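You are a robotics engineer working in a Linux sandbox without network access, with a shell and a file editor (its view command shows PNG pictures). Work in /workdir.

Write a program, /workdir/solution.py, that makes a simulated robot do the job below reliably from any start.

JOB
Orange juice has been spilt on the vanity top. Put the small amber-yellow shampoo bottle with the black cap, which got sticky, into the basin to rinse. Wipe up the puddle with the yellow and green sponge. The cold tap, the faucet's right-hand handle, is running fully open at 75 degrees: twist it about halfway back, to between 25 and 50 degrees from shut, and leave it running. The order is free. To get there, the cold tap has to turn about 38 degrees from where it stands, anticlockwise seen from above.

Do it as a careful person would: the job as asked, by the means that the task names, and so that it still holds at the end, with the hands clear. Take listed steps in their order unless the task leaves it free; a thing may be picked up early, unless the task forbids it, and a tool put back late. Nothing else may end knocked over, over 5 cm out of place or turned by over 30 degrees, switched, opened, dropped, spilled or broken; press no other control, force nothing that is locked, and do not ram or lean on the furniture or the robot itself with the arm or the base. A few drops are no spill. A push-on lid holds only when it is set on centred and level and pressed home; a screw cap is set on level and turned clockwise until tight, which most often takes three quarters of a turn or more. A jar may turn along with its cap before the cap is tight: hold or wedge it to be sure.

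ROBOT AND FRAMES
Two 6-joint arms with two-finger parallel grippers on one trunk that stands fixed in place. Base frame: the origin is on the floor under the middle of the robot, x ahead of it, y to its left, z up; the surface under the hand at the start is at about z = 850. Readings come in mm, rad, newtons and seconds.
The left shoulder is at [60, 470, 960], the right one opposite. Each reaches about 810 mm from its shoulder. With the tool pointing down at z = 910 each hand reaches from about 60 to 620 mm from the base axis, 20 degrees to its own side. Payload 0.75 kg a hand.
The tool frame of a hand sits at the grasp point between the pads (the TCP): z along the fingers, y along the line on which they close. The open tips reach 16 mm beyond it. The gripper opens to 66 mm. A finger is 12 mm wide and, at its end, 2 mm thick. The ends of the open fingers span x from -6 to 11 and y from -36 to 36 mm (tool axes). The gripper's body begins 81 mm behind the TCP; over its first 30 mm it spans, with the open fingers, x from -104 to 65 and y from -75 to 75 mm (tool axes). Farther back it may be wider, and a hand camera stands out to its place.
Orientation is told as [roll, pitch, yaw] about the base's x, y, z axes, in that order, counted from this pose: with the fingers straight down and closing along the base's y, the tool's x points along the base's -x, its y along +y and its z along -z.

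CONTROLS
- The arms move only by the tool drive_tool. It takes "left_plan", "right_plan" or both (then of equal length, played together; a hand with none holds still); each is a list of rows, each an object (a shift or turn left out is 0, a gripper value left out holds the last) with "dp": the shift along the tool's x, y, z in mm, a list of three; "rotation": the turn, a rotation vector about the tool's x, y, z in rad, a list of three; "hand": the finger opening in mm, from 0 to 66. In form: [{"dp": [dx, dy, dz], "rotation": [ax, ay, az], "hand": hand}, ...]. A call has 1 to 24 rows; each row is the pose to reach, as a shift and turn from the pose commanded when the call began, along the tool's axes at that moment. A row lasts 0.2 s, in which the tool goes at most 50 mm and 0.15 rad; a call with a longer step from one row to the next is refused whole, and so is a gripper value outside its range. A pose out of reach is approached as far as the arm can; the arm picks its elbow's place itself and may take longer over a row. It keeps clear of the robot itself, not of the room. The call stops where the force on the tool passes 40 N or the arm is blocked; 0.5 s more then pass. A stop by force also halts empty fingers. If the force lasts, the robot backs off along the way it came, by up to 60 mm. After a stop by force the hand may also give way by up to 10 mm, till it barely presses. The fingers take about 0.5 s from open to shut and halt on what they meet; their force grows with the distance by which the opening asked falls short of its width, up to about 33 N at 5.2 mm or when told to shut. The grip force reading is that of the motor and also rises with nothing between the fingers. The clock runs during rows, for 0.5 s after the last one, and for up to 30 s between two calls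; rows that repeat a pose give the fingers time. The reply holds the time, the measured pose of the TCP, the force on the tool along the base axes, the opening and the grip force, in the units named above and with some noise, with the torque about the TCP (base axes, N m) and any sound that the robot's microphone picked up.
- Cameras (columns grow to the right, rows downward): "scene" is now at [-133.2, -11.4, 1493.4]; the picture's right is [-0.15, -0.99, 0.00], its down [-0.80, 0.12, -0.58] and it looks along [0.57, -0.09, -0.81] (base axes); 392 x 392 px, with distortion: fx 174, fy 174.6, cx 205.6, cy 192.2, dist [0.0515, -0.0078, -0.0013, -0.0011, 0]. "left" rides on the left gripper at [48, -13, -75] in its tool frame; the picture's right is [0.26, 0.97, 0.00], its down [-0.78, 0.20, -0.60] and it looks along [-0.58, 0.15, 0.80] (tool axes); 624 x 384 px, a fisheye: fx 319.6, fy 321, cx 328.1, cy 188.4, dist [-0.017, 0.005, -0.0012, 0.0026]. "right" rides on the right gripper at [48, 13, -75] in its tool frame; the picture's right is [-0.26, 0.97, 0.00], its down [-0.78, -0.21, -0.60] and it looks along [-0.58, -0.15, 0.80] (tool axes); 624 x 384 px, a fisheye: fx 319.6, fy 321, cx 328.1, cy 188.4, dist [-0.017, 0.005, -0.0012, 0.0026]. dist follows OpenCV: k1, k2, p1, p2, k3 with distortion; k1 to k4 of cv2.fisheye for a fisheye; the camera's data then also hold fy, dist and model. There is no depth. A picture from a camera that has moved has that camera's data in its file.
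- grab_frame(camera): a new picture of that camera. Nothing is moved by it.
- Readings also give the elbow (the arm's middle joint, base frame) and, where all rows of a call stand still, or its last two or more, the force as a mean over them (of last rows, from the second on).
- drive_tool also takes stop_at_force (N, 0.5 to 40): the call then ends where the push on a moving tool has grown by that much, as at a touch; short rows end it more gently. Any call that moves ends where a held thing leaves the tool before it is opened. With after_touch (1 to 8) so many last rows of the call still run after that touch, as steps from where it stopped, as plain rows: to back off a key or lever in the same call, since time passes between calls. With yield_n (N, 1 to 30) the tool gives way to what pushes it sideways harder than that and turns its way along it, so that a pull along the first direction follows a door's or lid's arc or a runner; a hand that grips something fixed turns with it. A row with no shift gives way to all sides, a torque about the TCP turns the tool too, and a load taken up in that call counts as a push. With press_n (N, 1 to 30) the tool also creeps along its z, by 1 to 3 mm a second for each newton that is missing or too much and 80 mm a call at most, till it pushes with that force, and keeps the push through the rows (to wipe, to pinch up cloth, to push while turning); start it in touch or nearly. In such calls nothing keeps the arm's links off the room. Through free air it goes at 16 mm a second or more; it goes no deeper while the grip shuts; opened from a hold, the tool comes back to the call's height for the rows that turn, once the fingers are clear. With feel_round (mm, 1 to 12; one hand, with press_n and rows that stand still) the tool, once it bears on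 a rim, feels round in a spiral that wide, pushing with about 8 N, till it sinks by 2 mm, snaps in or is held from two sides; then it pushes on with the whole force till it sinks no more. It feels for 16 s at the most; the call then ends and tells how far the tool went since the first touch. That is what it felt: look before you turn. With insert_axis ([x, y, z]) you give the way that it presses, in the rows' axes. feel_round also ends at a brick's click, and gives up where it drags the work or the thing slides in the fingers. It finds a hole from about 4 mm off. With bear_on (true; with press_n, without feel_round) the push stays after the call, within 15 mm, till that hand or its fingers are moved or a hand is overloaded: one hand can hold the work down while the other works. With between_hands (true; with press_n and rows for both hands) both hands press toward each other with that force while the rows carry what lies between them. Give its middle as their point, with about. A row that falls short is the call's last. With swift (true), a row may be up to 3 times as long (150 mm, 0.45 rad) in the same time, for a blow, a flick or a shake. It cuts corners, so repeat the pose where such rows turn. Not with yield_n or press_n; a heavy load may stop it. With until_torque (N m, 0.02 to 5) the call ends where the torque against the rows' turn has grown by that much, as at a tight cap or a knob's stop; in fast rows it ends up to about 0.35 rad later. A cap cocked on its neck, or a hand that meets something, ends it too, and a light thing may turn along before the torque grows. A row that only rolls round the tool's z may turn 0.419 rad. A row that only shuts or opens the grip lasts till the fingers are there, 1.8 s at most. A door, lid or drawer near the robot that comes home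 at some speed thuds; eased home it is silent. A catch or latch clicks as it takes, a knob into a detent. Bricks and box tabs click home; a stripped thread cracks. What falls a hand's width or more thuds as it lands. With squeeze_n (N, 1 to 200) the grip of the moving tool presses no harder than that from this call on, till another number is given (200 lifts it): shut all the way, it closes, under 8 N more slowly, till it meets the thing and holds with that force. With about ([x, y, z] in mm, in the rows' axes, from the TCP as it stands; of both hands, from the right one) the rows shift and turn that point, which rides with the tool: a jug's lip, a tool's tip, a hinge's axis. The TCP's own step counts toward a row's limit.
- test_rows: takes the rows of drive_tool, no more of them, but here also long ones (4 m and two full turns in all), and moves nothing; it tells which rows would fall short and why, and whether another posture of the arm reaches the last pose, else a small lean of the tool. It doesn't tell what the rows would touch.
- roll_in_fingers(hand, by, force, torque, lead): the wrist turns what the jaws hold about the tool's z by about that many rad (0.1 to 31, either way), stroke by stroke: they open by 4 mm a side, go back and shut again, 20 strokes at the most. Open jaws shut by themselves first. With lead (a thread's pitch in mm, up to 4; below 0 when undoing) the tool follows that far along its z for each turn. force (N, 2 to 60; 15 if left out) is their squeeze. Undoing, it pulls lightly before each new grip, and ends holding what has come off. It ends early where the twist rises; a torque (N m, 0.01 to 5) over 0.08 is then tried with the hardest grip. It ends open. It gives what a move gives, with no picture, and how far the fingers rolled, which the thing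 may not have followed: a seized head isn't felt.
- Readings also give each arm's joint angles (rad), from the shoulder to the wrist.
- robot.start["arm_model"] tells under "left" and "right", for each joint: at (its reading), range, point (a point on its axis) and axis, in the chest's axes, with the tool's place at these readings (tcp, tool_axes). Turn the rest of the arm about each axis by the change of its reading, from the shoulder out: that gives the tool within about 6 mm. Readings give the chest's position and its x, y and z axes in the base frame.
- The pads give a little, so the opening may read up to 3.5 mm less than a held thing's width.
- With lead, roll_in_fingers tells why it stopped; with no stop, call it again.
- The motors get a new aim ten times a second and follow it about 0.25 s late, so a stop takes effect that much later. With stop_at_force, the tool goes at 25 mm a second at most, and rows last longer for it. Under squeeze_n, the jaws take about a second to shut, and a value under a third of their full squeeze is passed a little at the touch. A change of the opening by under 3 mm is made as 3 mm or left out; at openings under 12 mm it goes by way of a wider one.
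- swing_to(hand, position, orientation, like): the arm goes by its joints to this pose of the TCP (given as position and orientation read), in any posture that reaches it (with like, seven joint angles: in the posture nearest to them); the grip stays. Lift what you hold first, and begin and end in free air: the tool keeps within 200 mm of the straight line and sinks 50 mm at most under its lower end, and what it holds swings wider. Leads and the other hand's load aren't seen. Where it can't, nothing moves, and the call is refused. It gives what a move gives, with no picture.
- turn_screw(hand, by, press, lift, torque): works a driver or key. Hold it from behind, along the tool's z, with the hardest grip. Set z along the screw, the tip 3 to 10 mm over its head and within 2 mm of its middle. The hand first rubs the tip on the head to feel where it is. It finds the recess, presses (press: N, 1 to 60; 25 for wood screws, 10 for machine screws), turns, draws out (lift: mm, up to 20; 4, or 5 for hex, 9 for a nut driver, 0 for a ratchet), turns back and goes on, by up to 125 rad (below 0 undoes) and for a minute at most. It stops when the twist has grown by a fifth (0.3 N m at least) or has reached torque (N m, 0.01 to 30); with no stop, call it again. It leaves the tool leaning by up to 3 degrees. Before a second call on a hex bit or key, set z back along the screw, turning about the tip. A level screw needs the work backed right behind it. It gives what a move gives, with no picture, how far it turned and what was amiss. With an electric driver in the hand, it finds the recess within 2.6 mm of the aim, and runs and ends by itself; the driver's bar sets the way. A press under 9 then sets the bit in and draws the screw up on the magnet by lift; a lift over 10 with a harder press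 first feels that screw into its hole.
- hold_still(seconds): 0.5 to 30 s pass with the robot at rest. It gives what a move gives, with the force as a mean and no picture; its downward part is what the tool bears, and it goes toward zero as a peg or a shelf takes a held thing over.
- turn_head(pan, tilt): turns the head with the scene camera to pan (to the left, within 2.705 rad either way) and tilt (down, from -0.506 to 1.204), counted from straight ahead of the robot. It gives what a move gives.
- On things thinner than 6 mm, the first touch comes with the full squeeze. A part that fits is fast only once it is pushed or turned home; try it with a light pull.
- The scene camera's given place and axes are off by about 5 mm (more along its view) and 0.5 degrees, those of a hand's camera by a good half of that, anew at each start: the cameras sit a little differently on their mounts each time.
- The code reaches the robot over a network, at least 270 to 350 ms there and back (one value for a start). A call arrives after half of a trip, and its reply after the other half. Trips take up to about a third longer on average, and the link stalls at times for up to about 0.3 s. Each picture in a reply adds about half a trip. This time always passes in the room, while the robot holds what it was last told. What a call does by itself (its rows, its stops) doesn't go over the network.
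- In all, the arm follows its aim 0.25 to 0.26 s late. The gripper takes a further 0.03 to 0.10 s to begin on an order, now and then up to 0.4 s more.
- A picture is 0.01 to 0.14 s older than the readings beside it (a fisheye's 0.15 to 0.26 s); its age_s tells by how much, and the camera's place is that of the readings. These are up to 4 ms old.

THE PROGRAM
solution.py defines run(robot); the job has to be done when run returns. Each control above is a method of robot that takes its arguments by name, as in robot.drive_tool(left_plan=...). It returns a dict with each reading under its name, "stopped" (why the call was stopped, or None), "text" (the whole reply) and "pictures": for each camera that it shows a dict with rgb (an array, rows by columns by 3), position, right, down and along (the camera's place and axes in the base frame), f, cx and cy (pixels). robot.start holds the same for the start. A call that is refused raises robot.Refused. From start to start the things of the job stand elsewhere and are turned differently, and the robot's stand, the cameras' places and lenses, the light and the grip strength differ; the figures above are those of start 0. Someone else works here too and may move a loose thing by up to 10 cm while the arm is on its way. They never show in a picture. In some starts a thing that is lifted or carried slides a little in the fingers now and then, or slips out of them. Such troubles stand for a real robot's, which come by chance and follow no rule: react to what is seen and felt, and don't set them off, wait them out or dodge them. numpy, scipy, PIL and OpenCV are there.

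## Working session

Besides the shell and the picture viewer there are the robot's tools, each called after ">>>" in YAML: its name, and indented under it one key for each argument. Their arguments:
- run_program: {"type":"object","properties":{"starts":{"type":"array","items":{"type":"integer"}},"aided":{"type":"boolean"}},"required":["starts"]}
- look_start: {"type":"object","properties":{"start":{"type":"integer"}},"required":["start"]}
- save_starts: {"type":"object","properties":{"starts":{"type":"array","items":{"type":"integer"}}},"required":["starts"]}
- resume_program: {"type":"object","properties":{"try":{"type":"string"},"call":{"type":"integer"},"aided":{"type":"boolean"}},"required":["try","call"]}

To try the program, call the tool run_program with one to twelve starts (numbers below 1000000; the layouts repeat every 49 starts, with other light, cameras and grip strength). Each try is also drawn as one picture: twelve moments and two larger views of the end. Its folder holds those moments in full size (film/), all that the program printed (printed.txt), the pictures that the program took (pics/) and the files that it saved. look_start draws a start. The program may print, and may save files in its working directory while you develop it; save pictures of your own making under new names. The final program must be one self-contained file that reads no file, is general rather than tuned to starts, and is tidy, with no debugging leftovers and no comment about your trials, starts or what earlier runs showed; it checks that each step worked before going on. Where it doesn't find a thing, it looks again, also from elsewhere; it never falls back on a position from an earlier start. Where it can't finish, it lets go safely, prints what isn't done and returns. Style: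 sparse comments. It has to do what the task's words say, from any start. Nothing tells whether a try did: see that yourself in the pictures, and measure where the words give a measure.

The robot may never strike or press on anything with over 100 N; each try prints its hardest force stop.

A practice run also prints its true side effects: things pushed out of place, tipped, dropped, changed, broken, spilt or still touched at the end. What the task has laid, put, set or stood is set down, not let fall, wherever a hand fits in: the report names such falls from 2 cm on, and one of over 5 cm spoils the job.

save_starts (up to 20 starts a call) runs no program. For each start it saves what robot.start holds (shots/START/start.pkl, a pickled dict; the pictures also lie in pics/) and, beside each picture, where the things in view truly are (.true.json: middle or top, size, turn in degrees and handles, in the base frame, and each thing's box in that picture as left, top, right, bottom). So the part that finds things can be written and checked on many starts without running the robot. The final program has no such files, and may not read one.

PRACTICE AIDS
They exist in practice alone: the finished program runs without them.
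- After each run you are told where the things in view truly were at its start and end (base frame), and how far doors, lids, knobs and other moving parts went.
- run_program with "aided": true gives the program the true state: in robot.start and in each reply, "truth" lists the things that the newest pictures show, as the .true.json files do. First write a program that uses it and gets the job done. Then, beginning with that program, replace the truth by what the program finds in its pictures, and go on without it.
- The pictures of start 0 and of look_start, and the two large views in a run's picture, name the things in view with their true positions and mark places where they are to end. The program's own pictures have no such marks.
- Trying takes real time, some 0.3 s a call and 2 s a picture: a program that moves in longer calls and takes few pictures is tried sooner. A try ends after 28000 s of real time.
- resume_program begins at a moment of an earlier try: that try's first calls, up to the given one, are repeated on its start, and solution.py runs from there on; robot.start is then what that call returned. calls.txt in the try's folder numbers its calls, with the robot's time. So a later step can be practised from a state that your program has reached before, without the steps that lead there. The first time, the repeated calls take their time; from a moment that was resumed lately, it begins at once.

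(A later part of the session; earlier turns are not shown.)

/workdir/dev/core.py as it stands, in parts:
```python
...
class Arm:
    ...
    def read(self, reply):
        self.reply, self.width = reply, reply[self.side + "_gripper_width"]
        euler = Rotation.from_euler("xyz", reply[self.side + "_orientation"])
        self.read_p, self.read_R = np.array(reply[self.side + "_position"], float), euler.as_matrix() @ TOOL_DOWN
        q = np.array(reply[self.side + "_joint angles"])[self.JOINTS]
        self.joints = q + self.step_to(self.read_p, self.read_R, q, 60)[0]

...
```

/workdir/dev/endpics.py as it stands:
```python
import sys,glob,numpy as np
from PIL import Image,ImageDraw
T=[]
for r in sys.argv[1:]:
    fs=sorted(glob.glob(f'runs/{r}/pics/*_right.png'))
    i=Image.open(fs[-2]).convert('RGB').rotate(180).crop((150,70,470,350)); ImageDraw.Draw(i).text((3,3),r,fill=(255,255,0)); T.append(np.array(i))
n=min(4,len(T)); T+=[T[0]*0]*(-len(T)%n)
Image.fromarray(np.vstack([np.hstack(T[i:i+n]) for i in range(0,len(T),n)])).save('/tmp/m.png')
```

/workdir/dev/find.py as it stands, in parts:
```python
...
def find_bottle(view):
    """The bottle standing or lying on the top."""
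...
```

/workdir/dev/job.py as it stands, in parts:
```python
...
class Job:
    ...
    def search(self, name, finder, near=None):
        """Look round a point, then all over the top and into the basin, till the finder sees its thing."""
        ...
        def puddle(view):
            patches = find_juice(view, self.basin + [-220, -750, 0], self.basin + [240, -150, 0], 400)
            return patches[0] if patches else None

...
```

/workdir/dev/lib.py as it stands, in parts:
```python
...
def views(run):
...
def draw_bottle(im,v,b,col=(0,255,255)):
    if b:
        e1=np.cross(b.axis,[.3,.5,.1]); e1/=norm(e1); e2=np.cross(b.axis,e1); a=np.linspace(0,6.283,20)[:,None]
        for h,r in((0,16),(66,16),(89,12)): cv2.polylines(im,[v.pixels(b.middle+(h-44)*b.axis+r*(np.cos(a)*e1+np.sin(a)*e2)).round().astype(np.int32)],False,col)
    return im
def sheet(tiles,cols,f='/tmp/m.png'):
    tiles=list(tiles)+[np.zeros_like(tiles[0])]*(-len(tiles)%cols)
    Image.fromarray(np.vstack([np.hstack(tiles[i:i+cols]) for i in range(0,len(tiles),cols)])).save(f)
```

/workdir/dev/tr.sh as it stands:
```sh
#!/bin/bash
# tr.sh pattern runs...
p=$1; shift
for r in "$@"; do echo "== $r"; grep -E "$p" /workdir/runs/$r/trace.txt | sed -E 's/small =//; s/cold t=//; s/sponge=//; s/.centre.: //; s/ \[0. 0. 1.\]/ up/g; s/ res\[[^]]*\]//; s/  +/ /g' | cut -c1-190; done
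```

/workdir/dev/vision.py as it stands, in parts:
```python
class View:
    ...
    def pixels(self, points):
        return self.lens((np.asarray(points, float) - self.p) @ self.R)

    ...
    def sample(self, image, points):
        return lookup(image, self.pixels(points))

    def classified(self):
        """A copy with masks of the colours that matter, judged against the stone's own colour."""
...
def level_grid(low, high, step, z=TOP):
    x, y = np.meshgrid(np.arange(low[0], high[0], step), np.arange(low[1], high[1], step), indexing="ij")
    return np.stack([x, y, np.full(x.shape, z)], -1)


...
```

```bash
cd /workdir; dev/tr.sh 'measure_tap|push_lever|pick|carry|search|bottle_in|SLID|lowered|STOP|rub_over|juice|unmatched|inhand' 022_start11 022_start12 022_start13 022_start14; python3 dev/endpics.py 022_start11 022_start12 022_start13 022_start14
```

```text
== 022_start11
[ 15 26.3] measure_tap ([736. 215. 927.]) -> ([737.5 217. 927. ] 75.0) {[720.0, 210.0, 915.0], 'now': 75.0}
[ 29 48.2] push_lever ([737.5 217. 927. ] 178.0 226.0) -> 226.0 
[ 36 59.5] measure_tap ([737.5 217. 927. ]) -> ([738.5 216.5 927. ] 38.0) {[729.0, 196.0, 915.0], 'now': 37.3}
[ 39 68.4] bottle_in (view(m1 p[ 377.3 -175.6 1005.9])) -> T([ 414.9 -169.1 894. ] up 0.79) {[415.0, -170.0, 893.0], 'tilt': 0}
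[ 39 68.4] search (bottle [ 415.3 -170.7 894. ]) -> T([ 414.9 -169.1 894. ] up 0.79) {[415.0, -170.0, 893.0], 'tilt': 0}
[ 43 79.0] pick (R T([ 414.9 -169.1 894. ] up 0.79) 20) -> (T([ 414.5 -168.5 894. ] up 0.87) True) {[414.0, -168.0, 894.0], 'tilt': 0}
[ 44 79.0] inhand right w 28.8 tool [ 1.5 -1. -10.3] {[414.0, -168.0, 894.0], 'tilt': 0}
[ 46 81.8] inhand right w 29.0 tool [ 4.1 -0.7 -4.2] {[412.0, -169.0, 931.0], 'tilt': 2}
[ 49 86.3] inhand right w 28.8 tool [ 4.4 -1.7 -4. ] {[388.0, -103.0, 931.0], 'tilt': 3}
[ 51 89.4] inhand right w 28.8 tool [ 4.9 -1.5 -3.7] {[364.0, -38.0, 930.0], 'tilt': 3}
[ 53 92.5] inhand right w 28.8 tool [ 4.9 -1.5 -4.3] {[338.0, 25.0, 930.0], 'tilt': 3}
[ 55 95.7] inhand right w 28.8 tool [ 4.8 -1.1 -3.3] {[314.0, 95.0, 931.0], 'tilt': 2}
[ 61 104.7] lowered [1.1 1.2 6.3] [0.3, -0.3, 10.5] w 28.8 {[315.0, 93.0, 893.0], 'tilt': 0}
[ 61 104.7] carry (R T([ 414.5 -168.5 894. ] up 0.87) [314. 93. 850.] R(yaw66 lean20)) -> None {[315.0, 93.0, 893.0], 'tilt': 0}
[ 65 109.5] bottle_in (view(m1 p[298.4 64.1 972.5])) -> T([313.3 94.8 894. ] up 0.93) {[315.0, 93.0, 893.0], 'tilt': 0}
[ 73 129.2] pick (L T([313.3 94.8 894. ] up 0.93) 0) -> (T([313.3 93.1 894. ] up 0.68) True) {[313.0, 91.0, 893.0], 'tilt': 0}
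[ 74 129.2] inhand left w 29.0 tool [ 1.2 1.8 -10. ] {[313.0, 91.0, 893.0], 'tilt': 0}
[ 76 131.7] inhand left w 29.0 tool [ 1.8 2. -10.3] {[313.0, 92.0, 933.0], 'tilt': 1}
[ 79 135.7] inhand left w 29.0 tool [ 1.6 1.5 -9.5] {[358.0, 147.0, 936.0], 'tilt': 0}
[ 89 152.4] lowered [ 6.1 -2.4 2.8] [-11.5, 2.4, 20.7] w 29.0 {[510.0, 318.0, 725.0], 'tilt': 0}
[ 89 152.4] carry (L T([313.3 93.1 894. ] up 0.68) [504. 320. 682.] R(yaw-90 lean0)) -> None {[510.0, 318.0, 725.0], 'tilt': 0}
[ 93 159.2] bottle_in (view(m1 p[500.5 320. 972.2])) -> T([504.8 318.1 727. ] up 1.00) {[507.0, 319.0, 725.0], 'tilt': 0}
[ 93 159.2] juice ()
[ 93 159.2] juice (arr(4636, 3)~[ 549.1 -151.6 850. ])
[ 93 159.2] juice (arr(4063, 3)~[ 551.7 -154.3 850. ])
[ 93 159.2] juice ()
[ 93 159.2] juice (arr(4508, 3)~[ 549.3 -151.7 850. ])
[ 93 159.2] juice (arr(4421, 3)~[ 549. -151.8 850. ])
[ 97 170.4] juice (arr(4521, 3)~[ 549.2 -151.6 850. ])
[ 97 170.4] search (puddle [ 549.1 -151.6 850. ]) -> arr(4521, 3)~[ 549.2 -151.6 850. ] {[507.0, 319.0, 725.0], 'tilt': 0}
[176 302.6] rub_over (T([382.5 -20.8 850. ] [ 0.53 -0.85 0. ] 0.98) arr(4521, 3)~[ 549.2 -151.6 850. ]) -> T([ 602.3 -207.5 850. ] [ 0.02 -1. 0. ] 0.98) 
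[196 336.1] juice ()
[198 339.2] juice ()
== 022_start12
[ 15 27.2] measure_tap ([748. 203. 927.]) -> ([752. 199. 927.] 77.0) {[720.0, 210.0, 915.0], 'now': 75.0}
[ 27 47.2] push_lever ([752. 199. 927.] 176.0 226.0) -> 224.3 
[ 34 60.2] measure_tap ([752. 199. 927.]) -> ([751.5 200. 927. ] 36.5) {[730.0, 196.0, 915.0], 'now': 36.0}
[ 37 68.6] bottle_in (view(m1 p[ 371.6 -259.5 1004.1])) -> T([ 416.3 -254.9 894. ] up 0.84) {[413.0, -245.0, 893.0], 'tilt': 0}
[ 37 68.6] search (bottle [ 414.8 -254.6 894. ]) -> T([ 416.3 -254.9 894. ] up 0.84) {[413.0, -245.0, 893.0], 'tilt': 0}
[ 42 80.2] pick (R T([ 416.3 -254.9 894. ] up 0.84) 20) -> (T([ 414.2 -254.4 894. ] up 0.93) True) {[414.0, -247.0, 893.0], 'tilt': 0}
[ 43 80.2] inhand right w 29.1 tool [-3.7 9.5 -7.7] {[414.0, -247.0, 893.0], 'tilt': 0}
[ 45 82.7] inhand right w 29.1 tool [-3.8 8.6 -7.8] {[413.0, -246.0, 934.0], 'tilt': 0}
[ 47 85.6] inhand right w 29.1 tool [-3.7 9.3 -8. ] {[394.0, -180.0, 938.0], 'tilt': 0}
[ 49 88.6] inhand right w 28.9 tool [-2.1 9. -6.5] {[376.0, -115.0, 934.0], 'tilt': 1}
[ 51 91.5] inhand right w 28.9 tool [-2.5 8.7 -7.1] {[357.0, -50.0, 935.0], 'tilt': 1}
[ 53 94.5] inhand right w 28.9 tool [-1.9 9. -6.2] {[340.0, 16.0, 934.0], 'tilt': 1}
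[ 55 97.5] inhand right w 28.9 tool [-2. 9.3 -6.3] {[321.0, 82.0, 934.0], 'tilt': 1}
[ 62 107.8] lowered [1.1 2.2 2.3] [6.2, 14.1, 17.3] w 28.9 {[322.0, 84.0, 893.0], 'tilt': 0}
[ 62 107.8] carry (R T([ 414.2 -254.4 894. ] up 0.93) [326. 76. 850.] R(yaw63 lean20)) -> None {[322.0, 84.0, 893.0], 'tilt': 0}
[ 66 113.0] bottle_in (view(m1 p[310.8 42.6 969.5])) -> T([329.2 77.2 894. ] up 0.92) {[322.0, 84.0, 893.0], 'tilt': 0}
[ 73 131.2] pick (L T([329.2 77.2 894. ] up 0.92) 0) -> (T([330.7 74.6 894. ] up 0.80) True) {[324.0, 85.0, 893.0], 'tilt': 0}
[ 74 131.2] inhand left w 29.1 tool [14.9 -1.9 -7.3] {[324.0, 85.0, 893.0], 'tilt': 0}
[ 77 135.0] inhand left w 29.1 tool [14.4 -2.4 13.9] {[324.0, 85.0, 916.0], 'tilt': 2}
[ 77 135.0] SLID
[ 82 143.0] lowered [ 1. -0.3 22.6] [5.0, -7.3, 20.4] w 29.1 {[325.0, 84.0, 893.0], 'tilt': 1}
[ 82 143.0] carry (L T([330.7 74.6 894. ] up 0.80) [516. 308. 682.] R(yaw-90 lean0)) -> None {[325.0, 84.0, 893.0], 'tilt': 1}
[ 86 147.6] bottle_in (view(m1 p[332.2 73.5 968.6])) -> T([333.7 75.6 894. ] up 0.80) {[325.0, 85.0, 893.0], 'tilt': 0}
[ 91 158.1] pick (L T([333.7 75.6 894. ] up 0.80) 0) -> (T([333. 75.8 894. ] up 0.79) True) {[325.0, 85.0, 893.0], 'tilt': 0}
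[ 92 158.1] inhand left w 29.2 tool [ 14.7 -1.3 -10. ] {[325.0, 85.0, 893.0], 'tilt': 0}
[ 95 161.7] inhand left w 29.2 tool [14.4 -1.5 -9.9] {[325.0, 85.0, 939.0], 'tilt': 0}
[ 97 164.8] inhand left w 29.2 tool [ 15.9 -4. -10.7] {[370.0, 145.0, 938.0], 'tilt': 0}
[107 181.3] lowered [ 5.4 -2. 6.7] [4.9, -2.8, 25.8] w 29.2 {[509.0, 318.0, 725.0], 'tilt': 0}
[107 181.3] carry (L T([333. 75.8 894. ] up 0.79) [516. 308. 682.] R(yaw-90 lean0)) -> None {[509.0, 318.0, 725.0], 'tilt': 0}
[111 187.9] bottle_in (view(m1 p[513.8 308.1 969.9])) -> T([516.6 304.7 727. ] up 1.00) {[504.0, 318.0, 725.0], 'tilt': 0}
[111 187.9] juice ()
[111 187.9] juice (arr(4702, 3)~[ 553.6 -165.2 850. ])
[111 187.9] juice (arr(4604, 3)~[ 553.9 -165. 850. ])
[111 187.9] juice ()
[111 187.9] juice (arr(4567, 3)~[ 553.7 -164.9 850. ])
[111 187.9] juice (arr(4433, 3)~[ 553.2 -165. 850. ])
[115 198.9] juice (arr(4548, 3)~[ 553.6 -164.8 850. ])
[115 198.9] search (puddle [ 553.6 -165.2 850. ]) -> arr(4548, 3)~[ 553.6 -164.8 850. ] {[504.0, 318.0, 725.0], 'tilt': 0}
[200 338.3] rub_over (T([ 402.4 -131.9 850. ] [0.94 0.34 0. ] 0.92) arr(4548, 3)~[ 553.6 -164.8 850. ]) -> T([ 504. -217.2 850. ] [ 1. -0. 0.] 0.89) 
[212 359.2] juice ()
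[214 362.2] juice ()
== 022_start13
[ 15 27.9] measure_tap ([740. 159. 927.]) -> ([737.5 154. 927. ] 77.0) {[720.0, 160.0, 915.0], 'now': 75.0}
[ 27 47.2] push_lever ([737.5 154. 927. ] 176.0 226.0) -> 226.5 
[ 34 58.5] measure_tap ([737.5 154. 927. ]) -> ([738.5 156.5 927. ] 37.5) {[729.0, 146.0, 915.0], 'now': 38.0}
[ 37 66.8] bottle_in (view(m1 p[ 313.5 -295.4 1008.6])) -> T([ 350.6 -292.1 894. ] up 0.91) {[358.0, -289.0, 893.0], 'tilt': 0}
[ 37 66.8] search (bottle [ 350.8 -291.5 894. ]) -> T([ 350.6 -292.1 894. ] up 0.91) {[358.0, -289.0, 893.0], 'tilt': 0}
[ 41 77.4] pick (R T([ 350.6 -292.1 894. ] up 0.91) 20) -> (T([ 350.3 -292.1 894. ] up 0.91) True) {[358.0, -288.0, 893.0], 'tilt': 0}
[ 42 77.4] inhand right w 29.5 tool [-9.7 -1.8 -6.5] {[358.0, -288.0, 893.0], 'tilt': 0}
[ 44 79.9] inhand right w 29.5 tool [-9.5 -2.3 -6.9] {[356.0, -290.0, 935.0], 'tilt': 1}
[ 46 83.0] inhand right w 29.2 tool [-8.6 -2.5 -6.9] {[351.0, -217.0, 939.0], 'tilt': 0}
[ 48 86.1] inhand right w 29.2 tool [-7.6 -2. -7.9] {[341.0, -140.0, 939.0], 'tilt': 0}
[ 50 89.0] inhand right w 29.2 tool [-7.2 -2. -7.3] {[337.0, -69.0, 935.0], 'tilt': 0}
[ 52 91.9] inhand right w 29.2 tool [-7.2 -1.5 -7.8] {[328.0, 9.0, 937.0], 'tilt': 0}
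[ 54 94.8] inhand right w 29.2 tool [-6.8 -0.7 -6.5] {[320.0, 80.0, 937.0], 'tilt': 0}
[ 62 106.7] lowered [1. 3.3 0.2] [10.4, 22.5, 18.0] w 29.2 {[321.0, 84.0, 893.0], 'tilt': 0}
[ 62 106.7] carry (R T([ 350.3 -292.1 894. ] up 0.91) [318. 77. 850.] R(yaw65 lean20)) -> None {[321.0, 84.0, 893.0], 'tilt': 0}
[ 66 112.2] bottle_in (view(m1 p[299. 43. 946.7])) -> T([318.4 80.3 894. ] up 0.91) {[321.0, 84.0, 893.0], 'tilt': 0}
[ 74 132.0] pick (L T([318.4 80.3 894. ] up 0.91) 0) -> (T([315.8 79.6 894. ] up 0.68) True) {[319.0, 83.0, 893.0], 'tilt': 1}
[ 75 132.0] inhand left w 29.2 tool [ 5.4 5.1 -7.7] {[319.0, 83.0, 893.0], 'tilt': 1}
[ 78 135.7] inhand left w 29.2 tool [ 5.9 5.1 -8.1] {[319.0, 86.0, 937.0], 'tilt': 1}
[ 89 154.1] lowered [ 4.4 -1.7 3. ] [-14.9, 7.2, 26.6] w 29.2 {[514.0, 267.0, 725.0], 'tilt': 0}
[ 89 154.1] carry (L T([315.8 79.6 894. ] up 0.68) [508. 264. 682.] R(yaw-90 lean0)) -> None {[514.0, 267.0, 725.0], 'tilt': 0}
[ 93 160.6] bottle_in (view(m1 p[504.7 257.5 964.9])) -> T([513.8 260.8 727. ] up 1.00) {[515.0, 271.0, 725.0], 'tilt': 0}
[ 93 160.6] juice ()
[ 93 160.6] juice (arr(4684, 3)~[ 542.3 -209. 850. ])
[ 93 160.6] juice (arr(4556, 3)~[ 542.4 -208.2 850. ])
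[ 93 160.6] juice ()
[ 93 160.6] juice (arr(4574, 3)~[ 542.4 -208.7 850. ])
[ 93 160.6] juice (arr(4426, 3)~[ 542.1 -208.9 850. ])
[ 97 172.2] juice (arr(4507, 3)~[ 542.1 -208.1 850. ])
[ 97 172.2] search (puddle [ 542.3 -209. 850. ]) -> arr(4507, 3)~[ 542.1 -208.1 850. ] {[515.0, 271.0, 725.0], 'tilt': 0}
[173 299.7] rub_over (T([405. -89.2 850. ] [ 0.15 -0.99 0. ] 0.93) arr(4507, 3)~[ 542.1 -208.1 850. ]) -> T([ 573.2 -279.1 850. ] [0.33 0.94 0. ] 0.92) 
[194 333.4] juice ()
[196 336.5] juice ()
== 022_start14
[ 15 27.2] measure_tap ([736. 215. 927.]) -> ([739. 222.5 927. ] 73.5) {[720.0, 210.0, 915.0], 'now': 75.0}
[ 30 50.0] push_lever ([739. 222.5 927. ] 179.5 226.0) -> 227.0 
[ 37 60.9] measure_tap ([739. 222.5 927. ]) -> ([738.5 222.5 927. ] 37.0) {[729.0, 196.0, 915.0], 'now': 37.8}
[ 40 69.0] bottle_in (view(m1 p[ 338.4 -253.8 1008.5])) -> T([ 377.6 -245.6 894. ] up 0.94) {[374.0, -250.0, 893.0], 'tilt': 0}
[ 40 69.0] search (bottle [ 376.9 -246.5 894. ]) -> T([ 377.6 -245.6 894. ] up 0.94) {[374.0, -250.0, 893.0], 'tilt': 0}
[ 44 80.0] pick (R T([ 377.6 -245.6 894. ] up 0.94) 20) -> (T([ 377.5 -245.4 894. ] up 0.98) True) {[374.0, -250.0, 893.0], 'tilt': 0}
[ 45 80.0] inhand right w 29.3 tool [ 5.8 -1.6 -10.6] {[374.0, -250.0, 893.0], 'tilt': 0}
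[ 47 82.5] inhand right w 29.3 tool [ 5.4 -1.6 -10.8] {[374.0, -251.0, 935.0], 'tilt': 1}
[ 49 85.4] inhand right w 29.3 tool [ 5.3 -1.5 -10.4] {[361.0, -184.0, 939.0], 'tilt': 1}
[ 51 88.4] inhand right w 29.3 tool [ 4.4 -0.6 -10.4] {[350.0, -117.0, 938.0], 'tilt': 0}
[ 53 91.6] inhand right w 29.3 tool [ 5. -0.9 -10. ] {[335.0, -51.0, 935.0], 'tilt': 0}
[ 55 94.6] inhand right w 29.3 tool [ 4.4 -1.1 -10.6] {[328.0, 17.0, 936.0], 'tilt': 0}
[ 57 97.5] inhand right w 29.3 tool [ 3.2 -0.8 -10.1] {[315.0, 83.0, 937.0], 'tilt': 0}
[ 65 108.9] lowered [1.4 1.5 0.1] [2.2, -0.2, 16.5] w 29.0 {[315.0, 86.0, 893.0], 'tilt': 0}
[ 65 108.9] carry (R T([ 377.5 -245.4 894. ] up 0.98) [314. 88. 850.] R(yaw65 lean20)) -> None {[315.0, 86.0, 893.0], 'tilt': 0}
[ 69 114.1] bottle_in (view(m1 p[297.8 56.2 968.1])) -> T([315.8 89.3 894. ] up 0.96) {[315.0, 86.0, 893.0], 'tilt': 0}
[ 77 133.5] pick (L T([315.8 89.3 894. ] up 0.96) 0) -> (T([316.4 87.2 894. ] up 0.70) True) {[315.0, 86.0, 893.0], 'tilt': 0}
[ 78 133.5] inhand left w 29.3 tool [ 2. -1.8 -6.2] {[315.0, 86.0, 893.0], 'tilt': 0}
[ 81 137.0] inhand left w 29.3 tool [ 1.6 -1.7 -6.7] {[314.0, 85.0, 937.0], 'tilt': 0}
[ 83 140.1] inhand left w 29.3 tool [ 1.3 -0.5 -6.6] {[366.0, 144.0, 938.0], 'tilt': 1}
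[ 94 157.4] lowered [ 5.2 -1.9 -0.2] [8.6, -3.8, 21.5] w 29.3 {[511.0, 316.0, 725.0], 'tilt': 0}
[ 94 157.4] carry (L T([316.4 87.2 894. ] up 0.70) [504. 320. 682.] R(yaw-90 lean0)) -> None {[511.0, 316.0, 725.0], 'tilt': 0}
[ 98 164.5] bottle_in (view(m1 p[483.6 324.1 953.7])) -> T([509.3 315.2 727. ] up 1.00) {[511.0, 316.0, 725.0], 'tilt': 0}
[ 98 164.5] juice ()
[ 98 164.5] juice (arr(4592, 3)~[ 552. -147.5 850. ])
[ 98 164.5] juice (arr(3570, 3)~[ 555.9 -152.1 850. ])
[ 98 164.5] juice ()
[ 98 164.5] juice (arr(4431, 3)~[ 551.9 -147.2 850. ])
[ 98 164.5] juice (arr(4429, 3)~[ 551.5 -147.3 850. ])
[102 175.6] juice (arr(4492, 3)~[ 551.8 -147.1 850. ])
[102 175.6] search (puddle [ 552. -147.5 850. ]) -> arr(4492, 3)~[ 551.8 -147.1 850. ] {[511.0, 316.0, 725.0], 'tilt': 0}
[186 311.1] rub_over (T([348.2 -47.7 850. ] [ 0.08 -1. 0. ] 0.94) arr(4492, 3)~[ 551.8 -147.1 850. ]) -> T([ 579.6 -216.9 850. ] [0.46 0.89 0. ] 0.91) 
[206 343.9] juice ()
[208 346.9] juice ()
```

View /workdir/runs/022_start11/film.png

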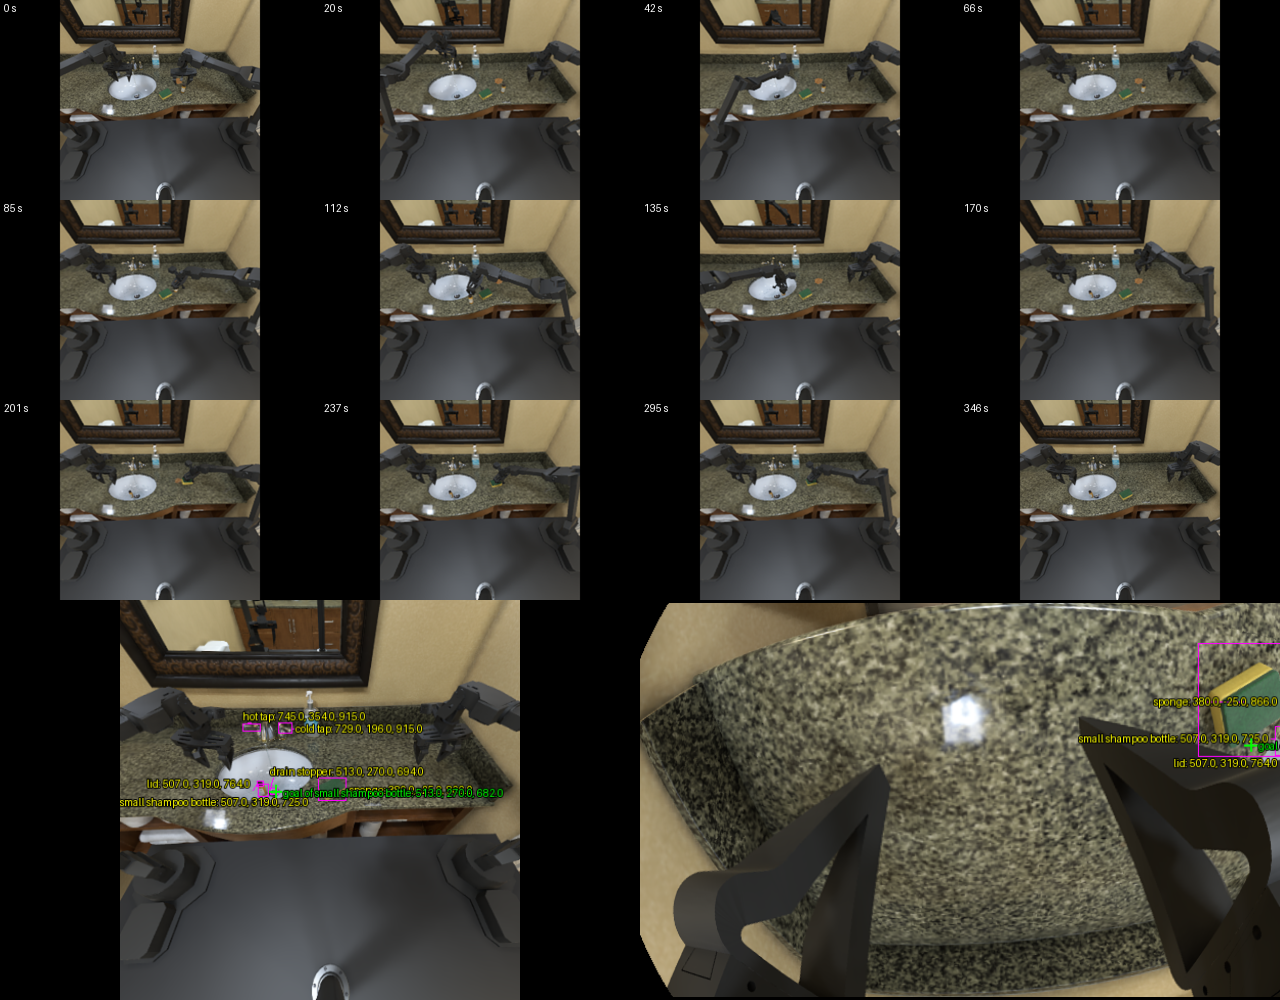

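View /tmp/m.png

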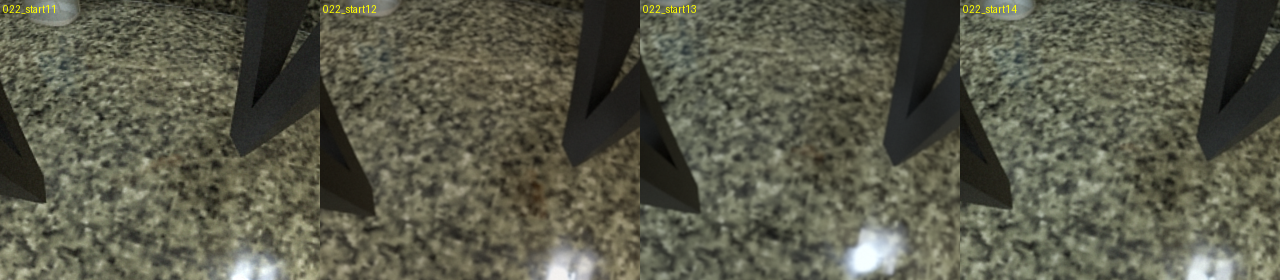

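```bash
cd /workdir && cat dev/endpics.py dev/lib.py dev/go.sh; ls dev; ls runs/022_start12 runs/022_start12/pics | head -30; dev/tr.sh 'hover' 022_start12
```

```text
import sys,glob,numpy as np
from PIL import Image,ImageDraw
T=[]
for r in sys.argv[1:]:
    fs=sorted(glob.glob(f'runs/{r}/pics/*_right.png'))
    i=Image.open(fs[-2]).convert('RGB').rotate(180).crop((150,70,470,350)); ImageDraw.Draw(i).text((3,3),r,fill=(255,255,0)); T.append(np.array(i))
n=min(4,len(T)); T+=[T[0]*0]*(-len(T)%n)
Image.fromarray(np.vstack([np.hstack(T[i:i+n]) for i in range(0,len(T),n)])).save('/tmp/m.png')
import pickle, numpy as np, json, time, sys, os
from PIL import Image
np.set_printoptions(precision=1,suppress=True,linewidth=220)
class Fake:
    def __init__(s,st): s.start=st
def replay(run,upto=None,calib=6):
    log=pickle.load(open(run+'/log.pkl','rb')); r=Fake(log[0][1])
    A={h:Arm(r,h) for h in('left','right')}; S=Survey(r,list(A.values())); T={}
    for i,(n,o,*k) in enumerate(log[:upto]):
        for t in o.get('truth',[]): T[t['name']]=t
        if i==0:
            for v in S.views: v.call=0; v.T=dict(T)
            continue
        if 'left_position' in o:
            for a in A.values(): a.read(o)
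        for c,p in o.get('pictures',{}).items():
            if c in A:
                S.add(A[c],p); v=S.views[-1]; v.call=i; v.T=dict(T); v.stone=A[c].stone
                if len(S.views)==calib: S.calibrate()
    return S,A,log
def views(run):
    f='/tmp/v_'+run.replace('/','_')+'.pkl'
    if not os.path.exists(f):
        S,A,log=replay('runs/'+run); out={}
        for v in S.views:
            d={k:x for k,x in v.__dict__.items() if k in('rgb','gray','p','R','K','dist','fisheye','tool_p','tool_R','width','call','T','matched')}
            d['side']=v.arm.side; d['stone']=getattr(v,'stone',v.arm.stone); out.setdefault(v.call,[]).append(d)
        pickle.dump(out,open(f,'wb'))
    V={}
    for c,ds in pickle.load(open(f,'rb')).items():
        for j,d in enumerate(ds):
            v=View.__new__(View); v.__dict__.update(d); V[c-j]=v
    return V
def draw_bottle(im,v,b,col=(0,255,255)):
    if b:
        e1=np.cross(b.axis,[.3,.5,.1]); e1/=norm(e1); e2=np.cross(b.axis,e1); a=np.linspace(0,6.283,20)[:,None]
        for h,r in((0,16),(66,16),(89,12)): cv2.polylines(im,[v.pixels(b.middle+(h-44)*b.axis+r*(np.cos(a)*e1+np.sin(a)*e2)).round().astype(np.int32)],False,col)
    return im
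def sheet(tiles,cols,f='/tmp/m.png'):
    tiles=list(tiles)+[np.zeros_like(tiles[0])]*(-len(tiles)%cols)
    Image.fromarray(np.vstack([np.hstack(tiles[i:i+cols]) for i in range(0,len(tiles),cols)])).save(f)
#!/bin/bash
cd /workdir; f=$1; shift; cat dev/core.py dev/vision.py $(ls dev/find.py dev/job.py 2>/dev/null) dev/lib.py $f > /tmp/u_$$.py; python3 /tmp/u_$$.py "$@"
base.py
cam.py
core.py
endpics.py
find.py
go.sh
head.py
job.py
kin.py
lib.py
mk.sh
mont.py
proxy.py
t1.py
t2.py
t3.py
t4.py
t5.py
t6.py
t7.py
t8.py
t9.py
tr.sh
trace.py
u1.py
u10.py
u11.py
u12.py
u13.py
u14.py
u15.py
u16.py
u17.py
u18.py
u19.py
u2.py
u20.py
u21.py
u22.py
u3.py
u4.py
u5.py
u6.py
u7.py
u8.py
u9.py
vision.py
x1.py
x10.py
x2.py
x3.py
x4.py
x5.py
x6.py
x7.py
x8.py
x9.py
xc.py
runs/022_start12:
calls.txt
film
film.png
log.pkl
pics
printed.txt
solution.py
trace.txt

runs/022_start12/pics:
000_left.json
000_left.png
000_right.json
000_right.png
000_scene.json
000_scene.png
002_right.json
002_right.png
005_left.json
005_left.png
007_right.json
007_right.png
010_left.json
010_left.png
014_left.json
014_left.png
016_left.json
016_left.png
019_left.json
== 022_start12
[119 205.7] hover ([ 403.1 -127.3 850. ]) -> T([ 402.4 -131.9 850. ] [0.94 0.34 0. ] 0.92) {[399.0, -122.0, 866.0], 'top_z': 882.0}
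[126 216.5] hover ([ 478.4 -131.8 850. ]) -> T([ 476. -137.9 850. ] [0.97 0.24 0. ] 0.88) {[473.0, -127.0, 866.0], 'top_z': 882.0}
[133 228.0] hover ([589.9 -91.5 850. ]) -> T([587.9 -94.7 850. ] [0.98 0.19 0. ] 0.92) {[584.0, -81.0, 866.0], 'top_z': 882.0}
[141 241.1] hover ([ 482.2 -142.3 850. ]) -> T([ 478.3 -144.8 850. ] [0.97 0.24 0. ] 0.87) {[475.0, -133.0, 866.0], 'top_z': 882.0}
[148 252.6] hover ([ 597.5 -112.6 850. ]) -> T([ 597. -117.6 850. ] [0.99 0.16 0. ] 0.92) {[593.0, -104.0, 866.0], 'top_z': 882.0}
[156 265.2] hover ([ 489.8 -163.5 850. ]) -> T([ 484.2 -165.6 850. ] [0.98 0.18 0. ] 0.85) {[481.0, -154.0, 866.0], 'top_z': 882.0}
[164 277.8] hover ([ 605.2 -133.8 850. ]) -> T([ 603.2 -137.9 850. ] [0.99 0.11 0. ] 0.91) {[600.0, -124.0, 866.0], 'top_z': 882.0}
[171 290.0] hover ([ 497.5 -184.6 850. ]) -> T([ 492.5 -184.6 850. ] [1. 0.09 0. ] 0.86) {[490.0, -173.0, 866.0], 'top_z': 882.0}
[178 302.1] hover ([ 612.8 -155. 850. ]) -> T([ 609.7 -158.8 850. ] [1. 0.03 0. ] 0.90) {[607.0, -145.0, 866.0], 'top_z': 882.0}
[185 313.7] hover ([ 505.1 -205.8 850. ]) -> T([ 500. -208. 850.] [1. 0.05 0. ] 0.85) {[498.0, -196.0, 866.0], 'top_z': 882.0}
[192 325.6] hover ([ 620.5 -176.1 850. ]) -> T([ 616.8 -178.1 850. ] [1. 0.02 0. ] 0.90) {[615.0, -164.0, 866.0], 'top_z': 882.0}
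[200 338.3] hover ([ 508.9 -216.4 850. ]) -> T([ 504. -217.2 850. ] [ 1. -0. 0.] 0.89) {[502.0, -205.0, 866.0], 'top_z': 882.0}
[207 350.6] hover ([ 402.4 -131.9 850. ]) -> T([ 394.6 -135.2 850. ] [0.96 0.27 0. ] 0.83) {[391.0, -126.0, 866.0], 'top_z': 882.0}
```

```bash
cd /workdir && cat > dev/u23.py <<'EOF'
import re
tiles=[]
for run in sys.argv[1:]:
    V=views(run); tr=open(f'runs/{run}/trace.txt').read()
    m=re.search(r'\[\s*(\d+) +[\d.]+\] search \(puddle.*~\[([^\]]*)\]',tr); c0=int(m[1]); mid=np.array(m[2].split(),float)
    cs=sorted(V); sel=[c0]+cs[-2:]
    g=level_grid(mid-70,mid+70,0.5)[::-1,::-1]
    j0=V[c0].classified(); J=j0.sample(j0.juice,g)>0.5
    cont=cv2.findContours(J.astype(np.uint8),cv2.RETR_EXTERNAL,cv2.CHAIN_APPROX_NONE)[0]
    for c in sel:
        v=V[c].classified(); im=v.sample(v.rgb,g).copy(); im=np.clip(im*1.4,0,255).astype(np.uint8); tiles.append(im)
    for c in (c0,cs[-1]):
        v=V[c].classified(); r=cv2.GaussianBlur(v.sample(v.red,g),(0,0),3); r-=np.median(r[~J])
        print(run,c,'mean red in puddle %.3f'%r[J].mean(),'max %.2f'%r.max(),'share>0.06 %.2f'%(r[J]>0.06).mean())
        im=cv2.applyColorMap(np.clip(r*700+30,0,255).astype(np.uint8),cv2.COLORMAP_JET)[...,::-1].copy(); cv2.drawContours(im,cont,-1,(255,255,255)); tiles.append(im)
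sheet(tiles,5)
EOF
dev/go.sh dev/u23.py 022_start11 022_start12 022_start13 022_start14
```

```text
022_start11 97 mean red in puddle 0.282 max 0.35 share>0.06 1.00
022_start11 198 mean red in puddle 0.014 max 0.11 share>0.06 0.01
022_start12 115 mean red in puddle 0.287 max 0.35 share>0.06 1.00
022_start12 214 mean red in puddle 0.021 max 0.14 share>0.06 0.10
022_start13 97 mean red in puddle 0.285 max 0.34 share>0.06 1.00
022_start13 196 mean red in puddle 0.009 max 0.12 share>0.06 0.01
022_start14 102 mean red in puddle 0.272 max 0.33 share>0.06 1.00
022_start14 208 mean red in puddle 0.011 max 0.09 share>0.06 0.00Traceback (most recent call last):
  File "/tmp/u_2039.py", line 1001, in <module>
    sheet(tiles,5)
    ~~~~~^^^^^^^^^
  File "/tmp/u_2039.py", line 985, in sheet
    Image.fromarray(np.vstack([np.hstack(tiles[i:i+cols]) for i in range(0,len(tiles),cols)])).save(f)
                    ~~~~~~~~~^^^^^^^^^^^^^^^^^^^^^^^^^^^^^^^^^^^^^^^^^^^^^^^^^^^^^^^^^^^^^^^^
    return _nx.concatenate(arrs, 0, dtype=dtype, casting=casting)
           ~~~~~~~~~~~~~~~^^^^^^^^^^^^^^^^^^^^^^^^^^^^^^^^^^^^^^^
ValueError: all the input array dimensions except for the concatenation axis must match exactly, but along dimension 1, the array at index 0 has size 1400 and the array at index 2 has size 1405
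```

View /tmp/m.png

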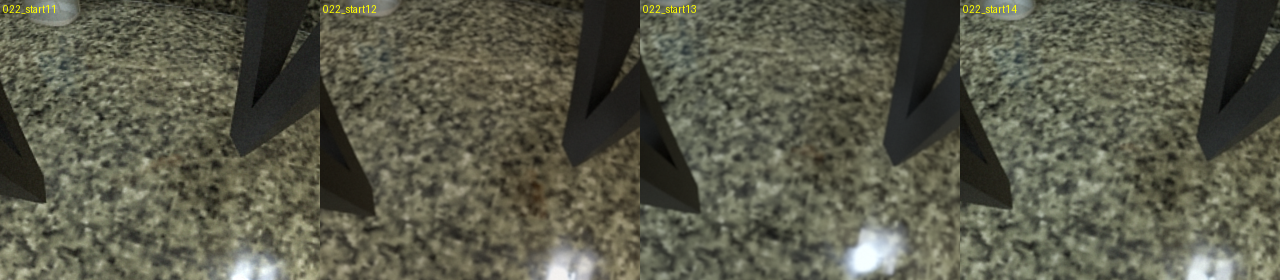

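```bash
cd /workdir && sed -i 's/g=level_grid(mid-70,mid+70,0.5)\[::-1,::-1\]/g=level_grid(mid-70,mid+70,0.5)[:280,:280][::-1,::-1]/' dev/u23.py && dev/go.sh dev/u23.py 022_start11 022_start12 022_start13 022_start14
```

```text
022_start11 97 mean red in puddle 0.282 max 0.35 share>0.06 1.00
022_start11 198 mean red in puddle 0.014 max 0.11 share>0.06 0.01
022_start12 115 mean red in puddle 0.287 max 0.35 share>0.06 1.00
022_start12 214 mean red in puddle 0.021 max 0.14 share>0.06 0.10
022_start13 97 mean red in puddle 0.285 max 0.34 share>0.06 1.00
022_start13 196 mean red in puddle 0.009 max 0.12 share>0.06 0.01
022_start14 102 mean red in puddle 0.272 max 0.33 share>0.06 1.00
022_start14 208 mean red in puddle 0.011 max 0.09 share>0.06 0.00
```

View /tmp/m.png

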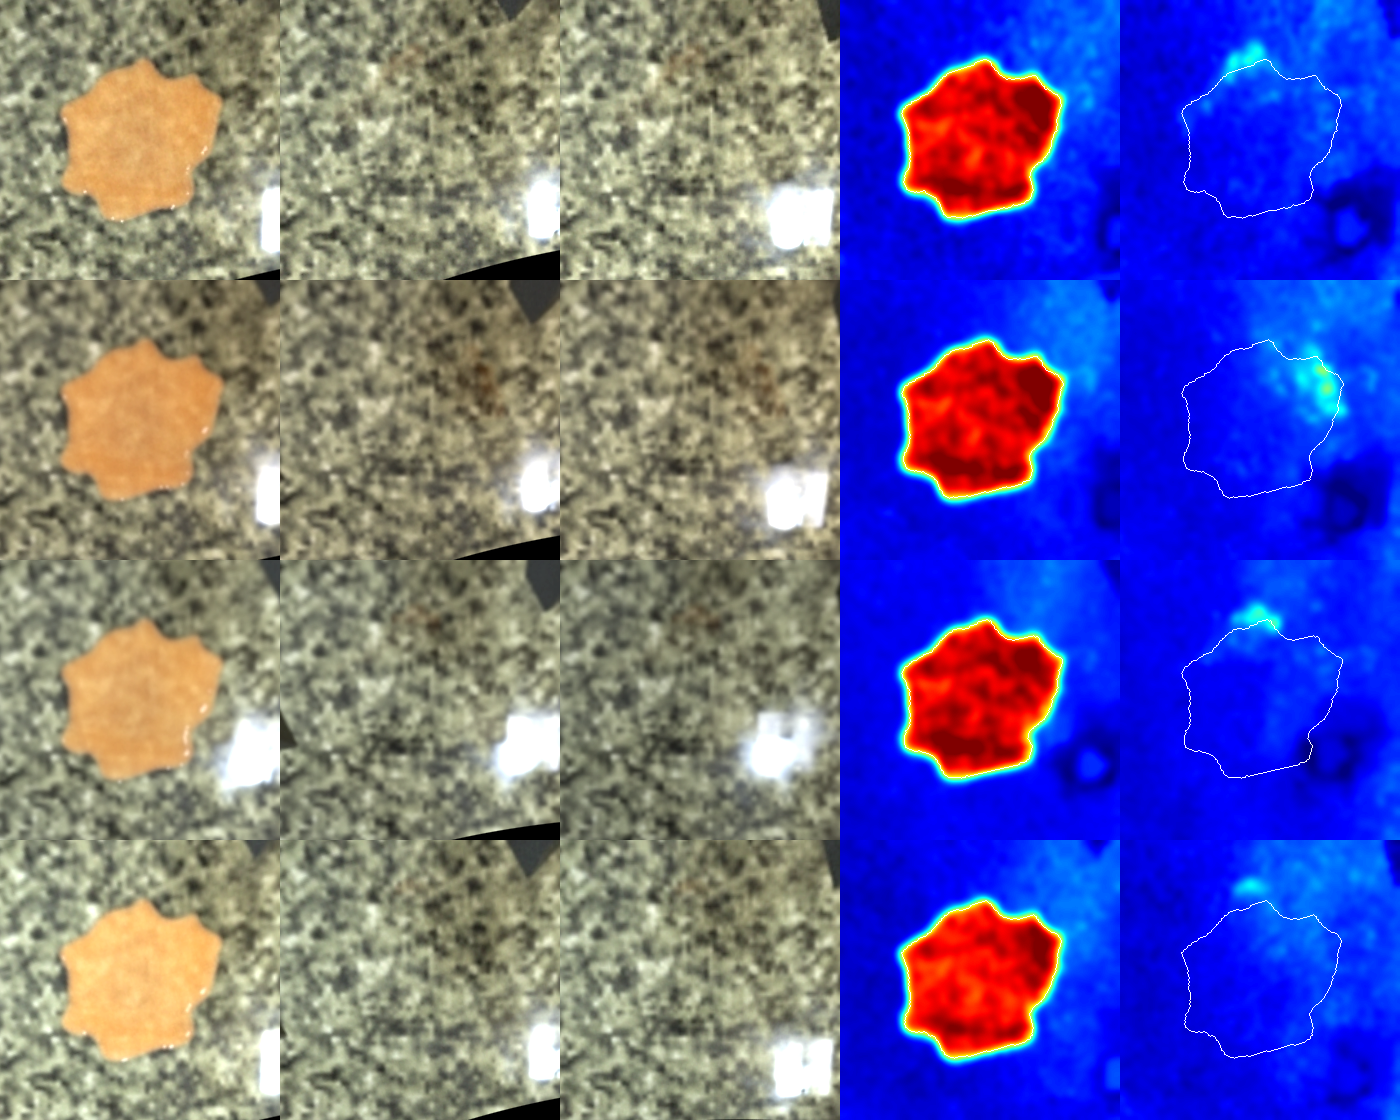

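```bash
cd /workdir && dev/tr.sh 'near_bottle' 022_start11 022_start12 022_start13 022_start14; cat > dev/u24.py <<'EOF'
import re
tiles=[]
for run in sys.argv[1:]:
    V=views(run); tr=open(f'runs/{run}/trace.txt').read()
    cs=[int(c) for c in re.findall(r'\[\s*(\d+) +[\d.]+\] +near_bottle',tr)]
    for c in [c for c in cs if V[c].side=='left'][:1]:
        v=V[c].classified(); b=find_bottle(v); print(run,c,b)
        px=v.pixels(b.middle).round().astype(int); sl=np.s_[max(0,px[1]-80):max(0,px[1]-80)+160,px[0]-80:px[0]+80]
        ims=[np.clip(v.rgb*1.5,0,255).astype(np.uint8),draw_bottle(v.rgb.copy(),v,b),draw_bottle((np.dstack([v.amber,v.body*0.4,v.cap])*255).astype(np.uint8),v,b)]
        tiles+=[cv2.resize(i[sl],None,fx=2,fy=2) for i in ims]
sheet(tiles,3)
EOF
dev/go.sh dev/u24.py 022_start11 022_start12 022_start13 022_start14
```

```text
== 022_start11
[ 41 72.7] near_bottle T([ 414.5 -168.5 894. ] up 0.87) {[415.0, -170.0, 893.0], 'tilt': 0}
[ 65 109.5] near_bottle T([313.3 94.8 894. ] up 0.93) {[315.0, 93.0, 893.0], 'tilt': 0}
[ 71 122.9] near_bottle T([313.3 93.1 894. ] up 0.68) {[315.0, 93.0, 893.0], 'tilt': 0}
== 022_start12
[ 39 72.6] near_bottle T([ 414.2 -254.4 894. ] up 0.93) {[413.0, -245.0, 893.0], 'tilt': 0}
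[ 66 113.0] near_bottle T([329.2 77.2 894. ] up 0.92) {[322.0, 84.0, 893.0], 'tilt': 0}
[ 71 125.2] near_bottle T([330.7 74.6 894. ] up 0.80) {[322.0, 84.0, 893.0], 'tilt': 0}
[ 86 147.6] near_bottle T([333.7 75.6 894. ] up 0.80) {[325.0, 85.0, 893.0], 'tilt': 0}
[ 88 150.3] near_bottle T([333. 75.8 894. ] up 0.79) {[325.0, 85.0, 893.0], 'tilt': 0}
== 022_start13
[ 39 71.0] near_bottle T([ 350.3 -292.1 894. ] up 0.91) {[358.0, -289.0, 893.0], 'tilt': 0}
[ 66 112.2] near_bottle T([318.4 80.3 894. ] up 0.91) {[321.0, 84.0, 893.0], 'tilt': 0}
[ 71 124.6] near_bottle T([315.8 79.6 894. ] up 0.68) {[321.0, 84.0, 893.0], 'tilt': 0}
== 022_start14
[ 42 73.1] near_bottle T([ 377.5 -245.4 894. ] up 0.98) {[374.0, -250.0, 893.0], 'tilt': 0}
[ 69 114.1] near_bottle T([315.8 89.3 894. ] up 0.96) {[315.0, 86.0, 893.0], 'tilt': 0}
[ 75 127.5] near_bottle T([316.4 87.2 894. ] up 0.70) {[315.0, 86.0, 893.0], 'tilt': 0}
022_start11 71 Thing(middle=array([313.3,  93.1, 894. ]), axis=array([0., 0., 1.]), fit=np.float32(0.67940176))
022_start12 71 Thing(middle=array([330.7,  74.6, 894. ]), axis=array([0., 0., 1.]), fit=np.float32(0.80267006))
022_start13 71 Thing(middle=array([315.8,  79.6, 894. ]), axis=array([0., 0., 1.]), fit=np.float32(0.679292))
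022_start14 75 Thing(middle=array([316.4,  87.2, 894. ]), axis=array([0., 0., 1.]), fit=np.float32(0.6954444))
```

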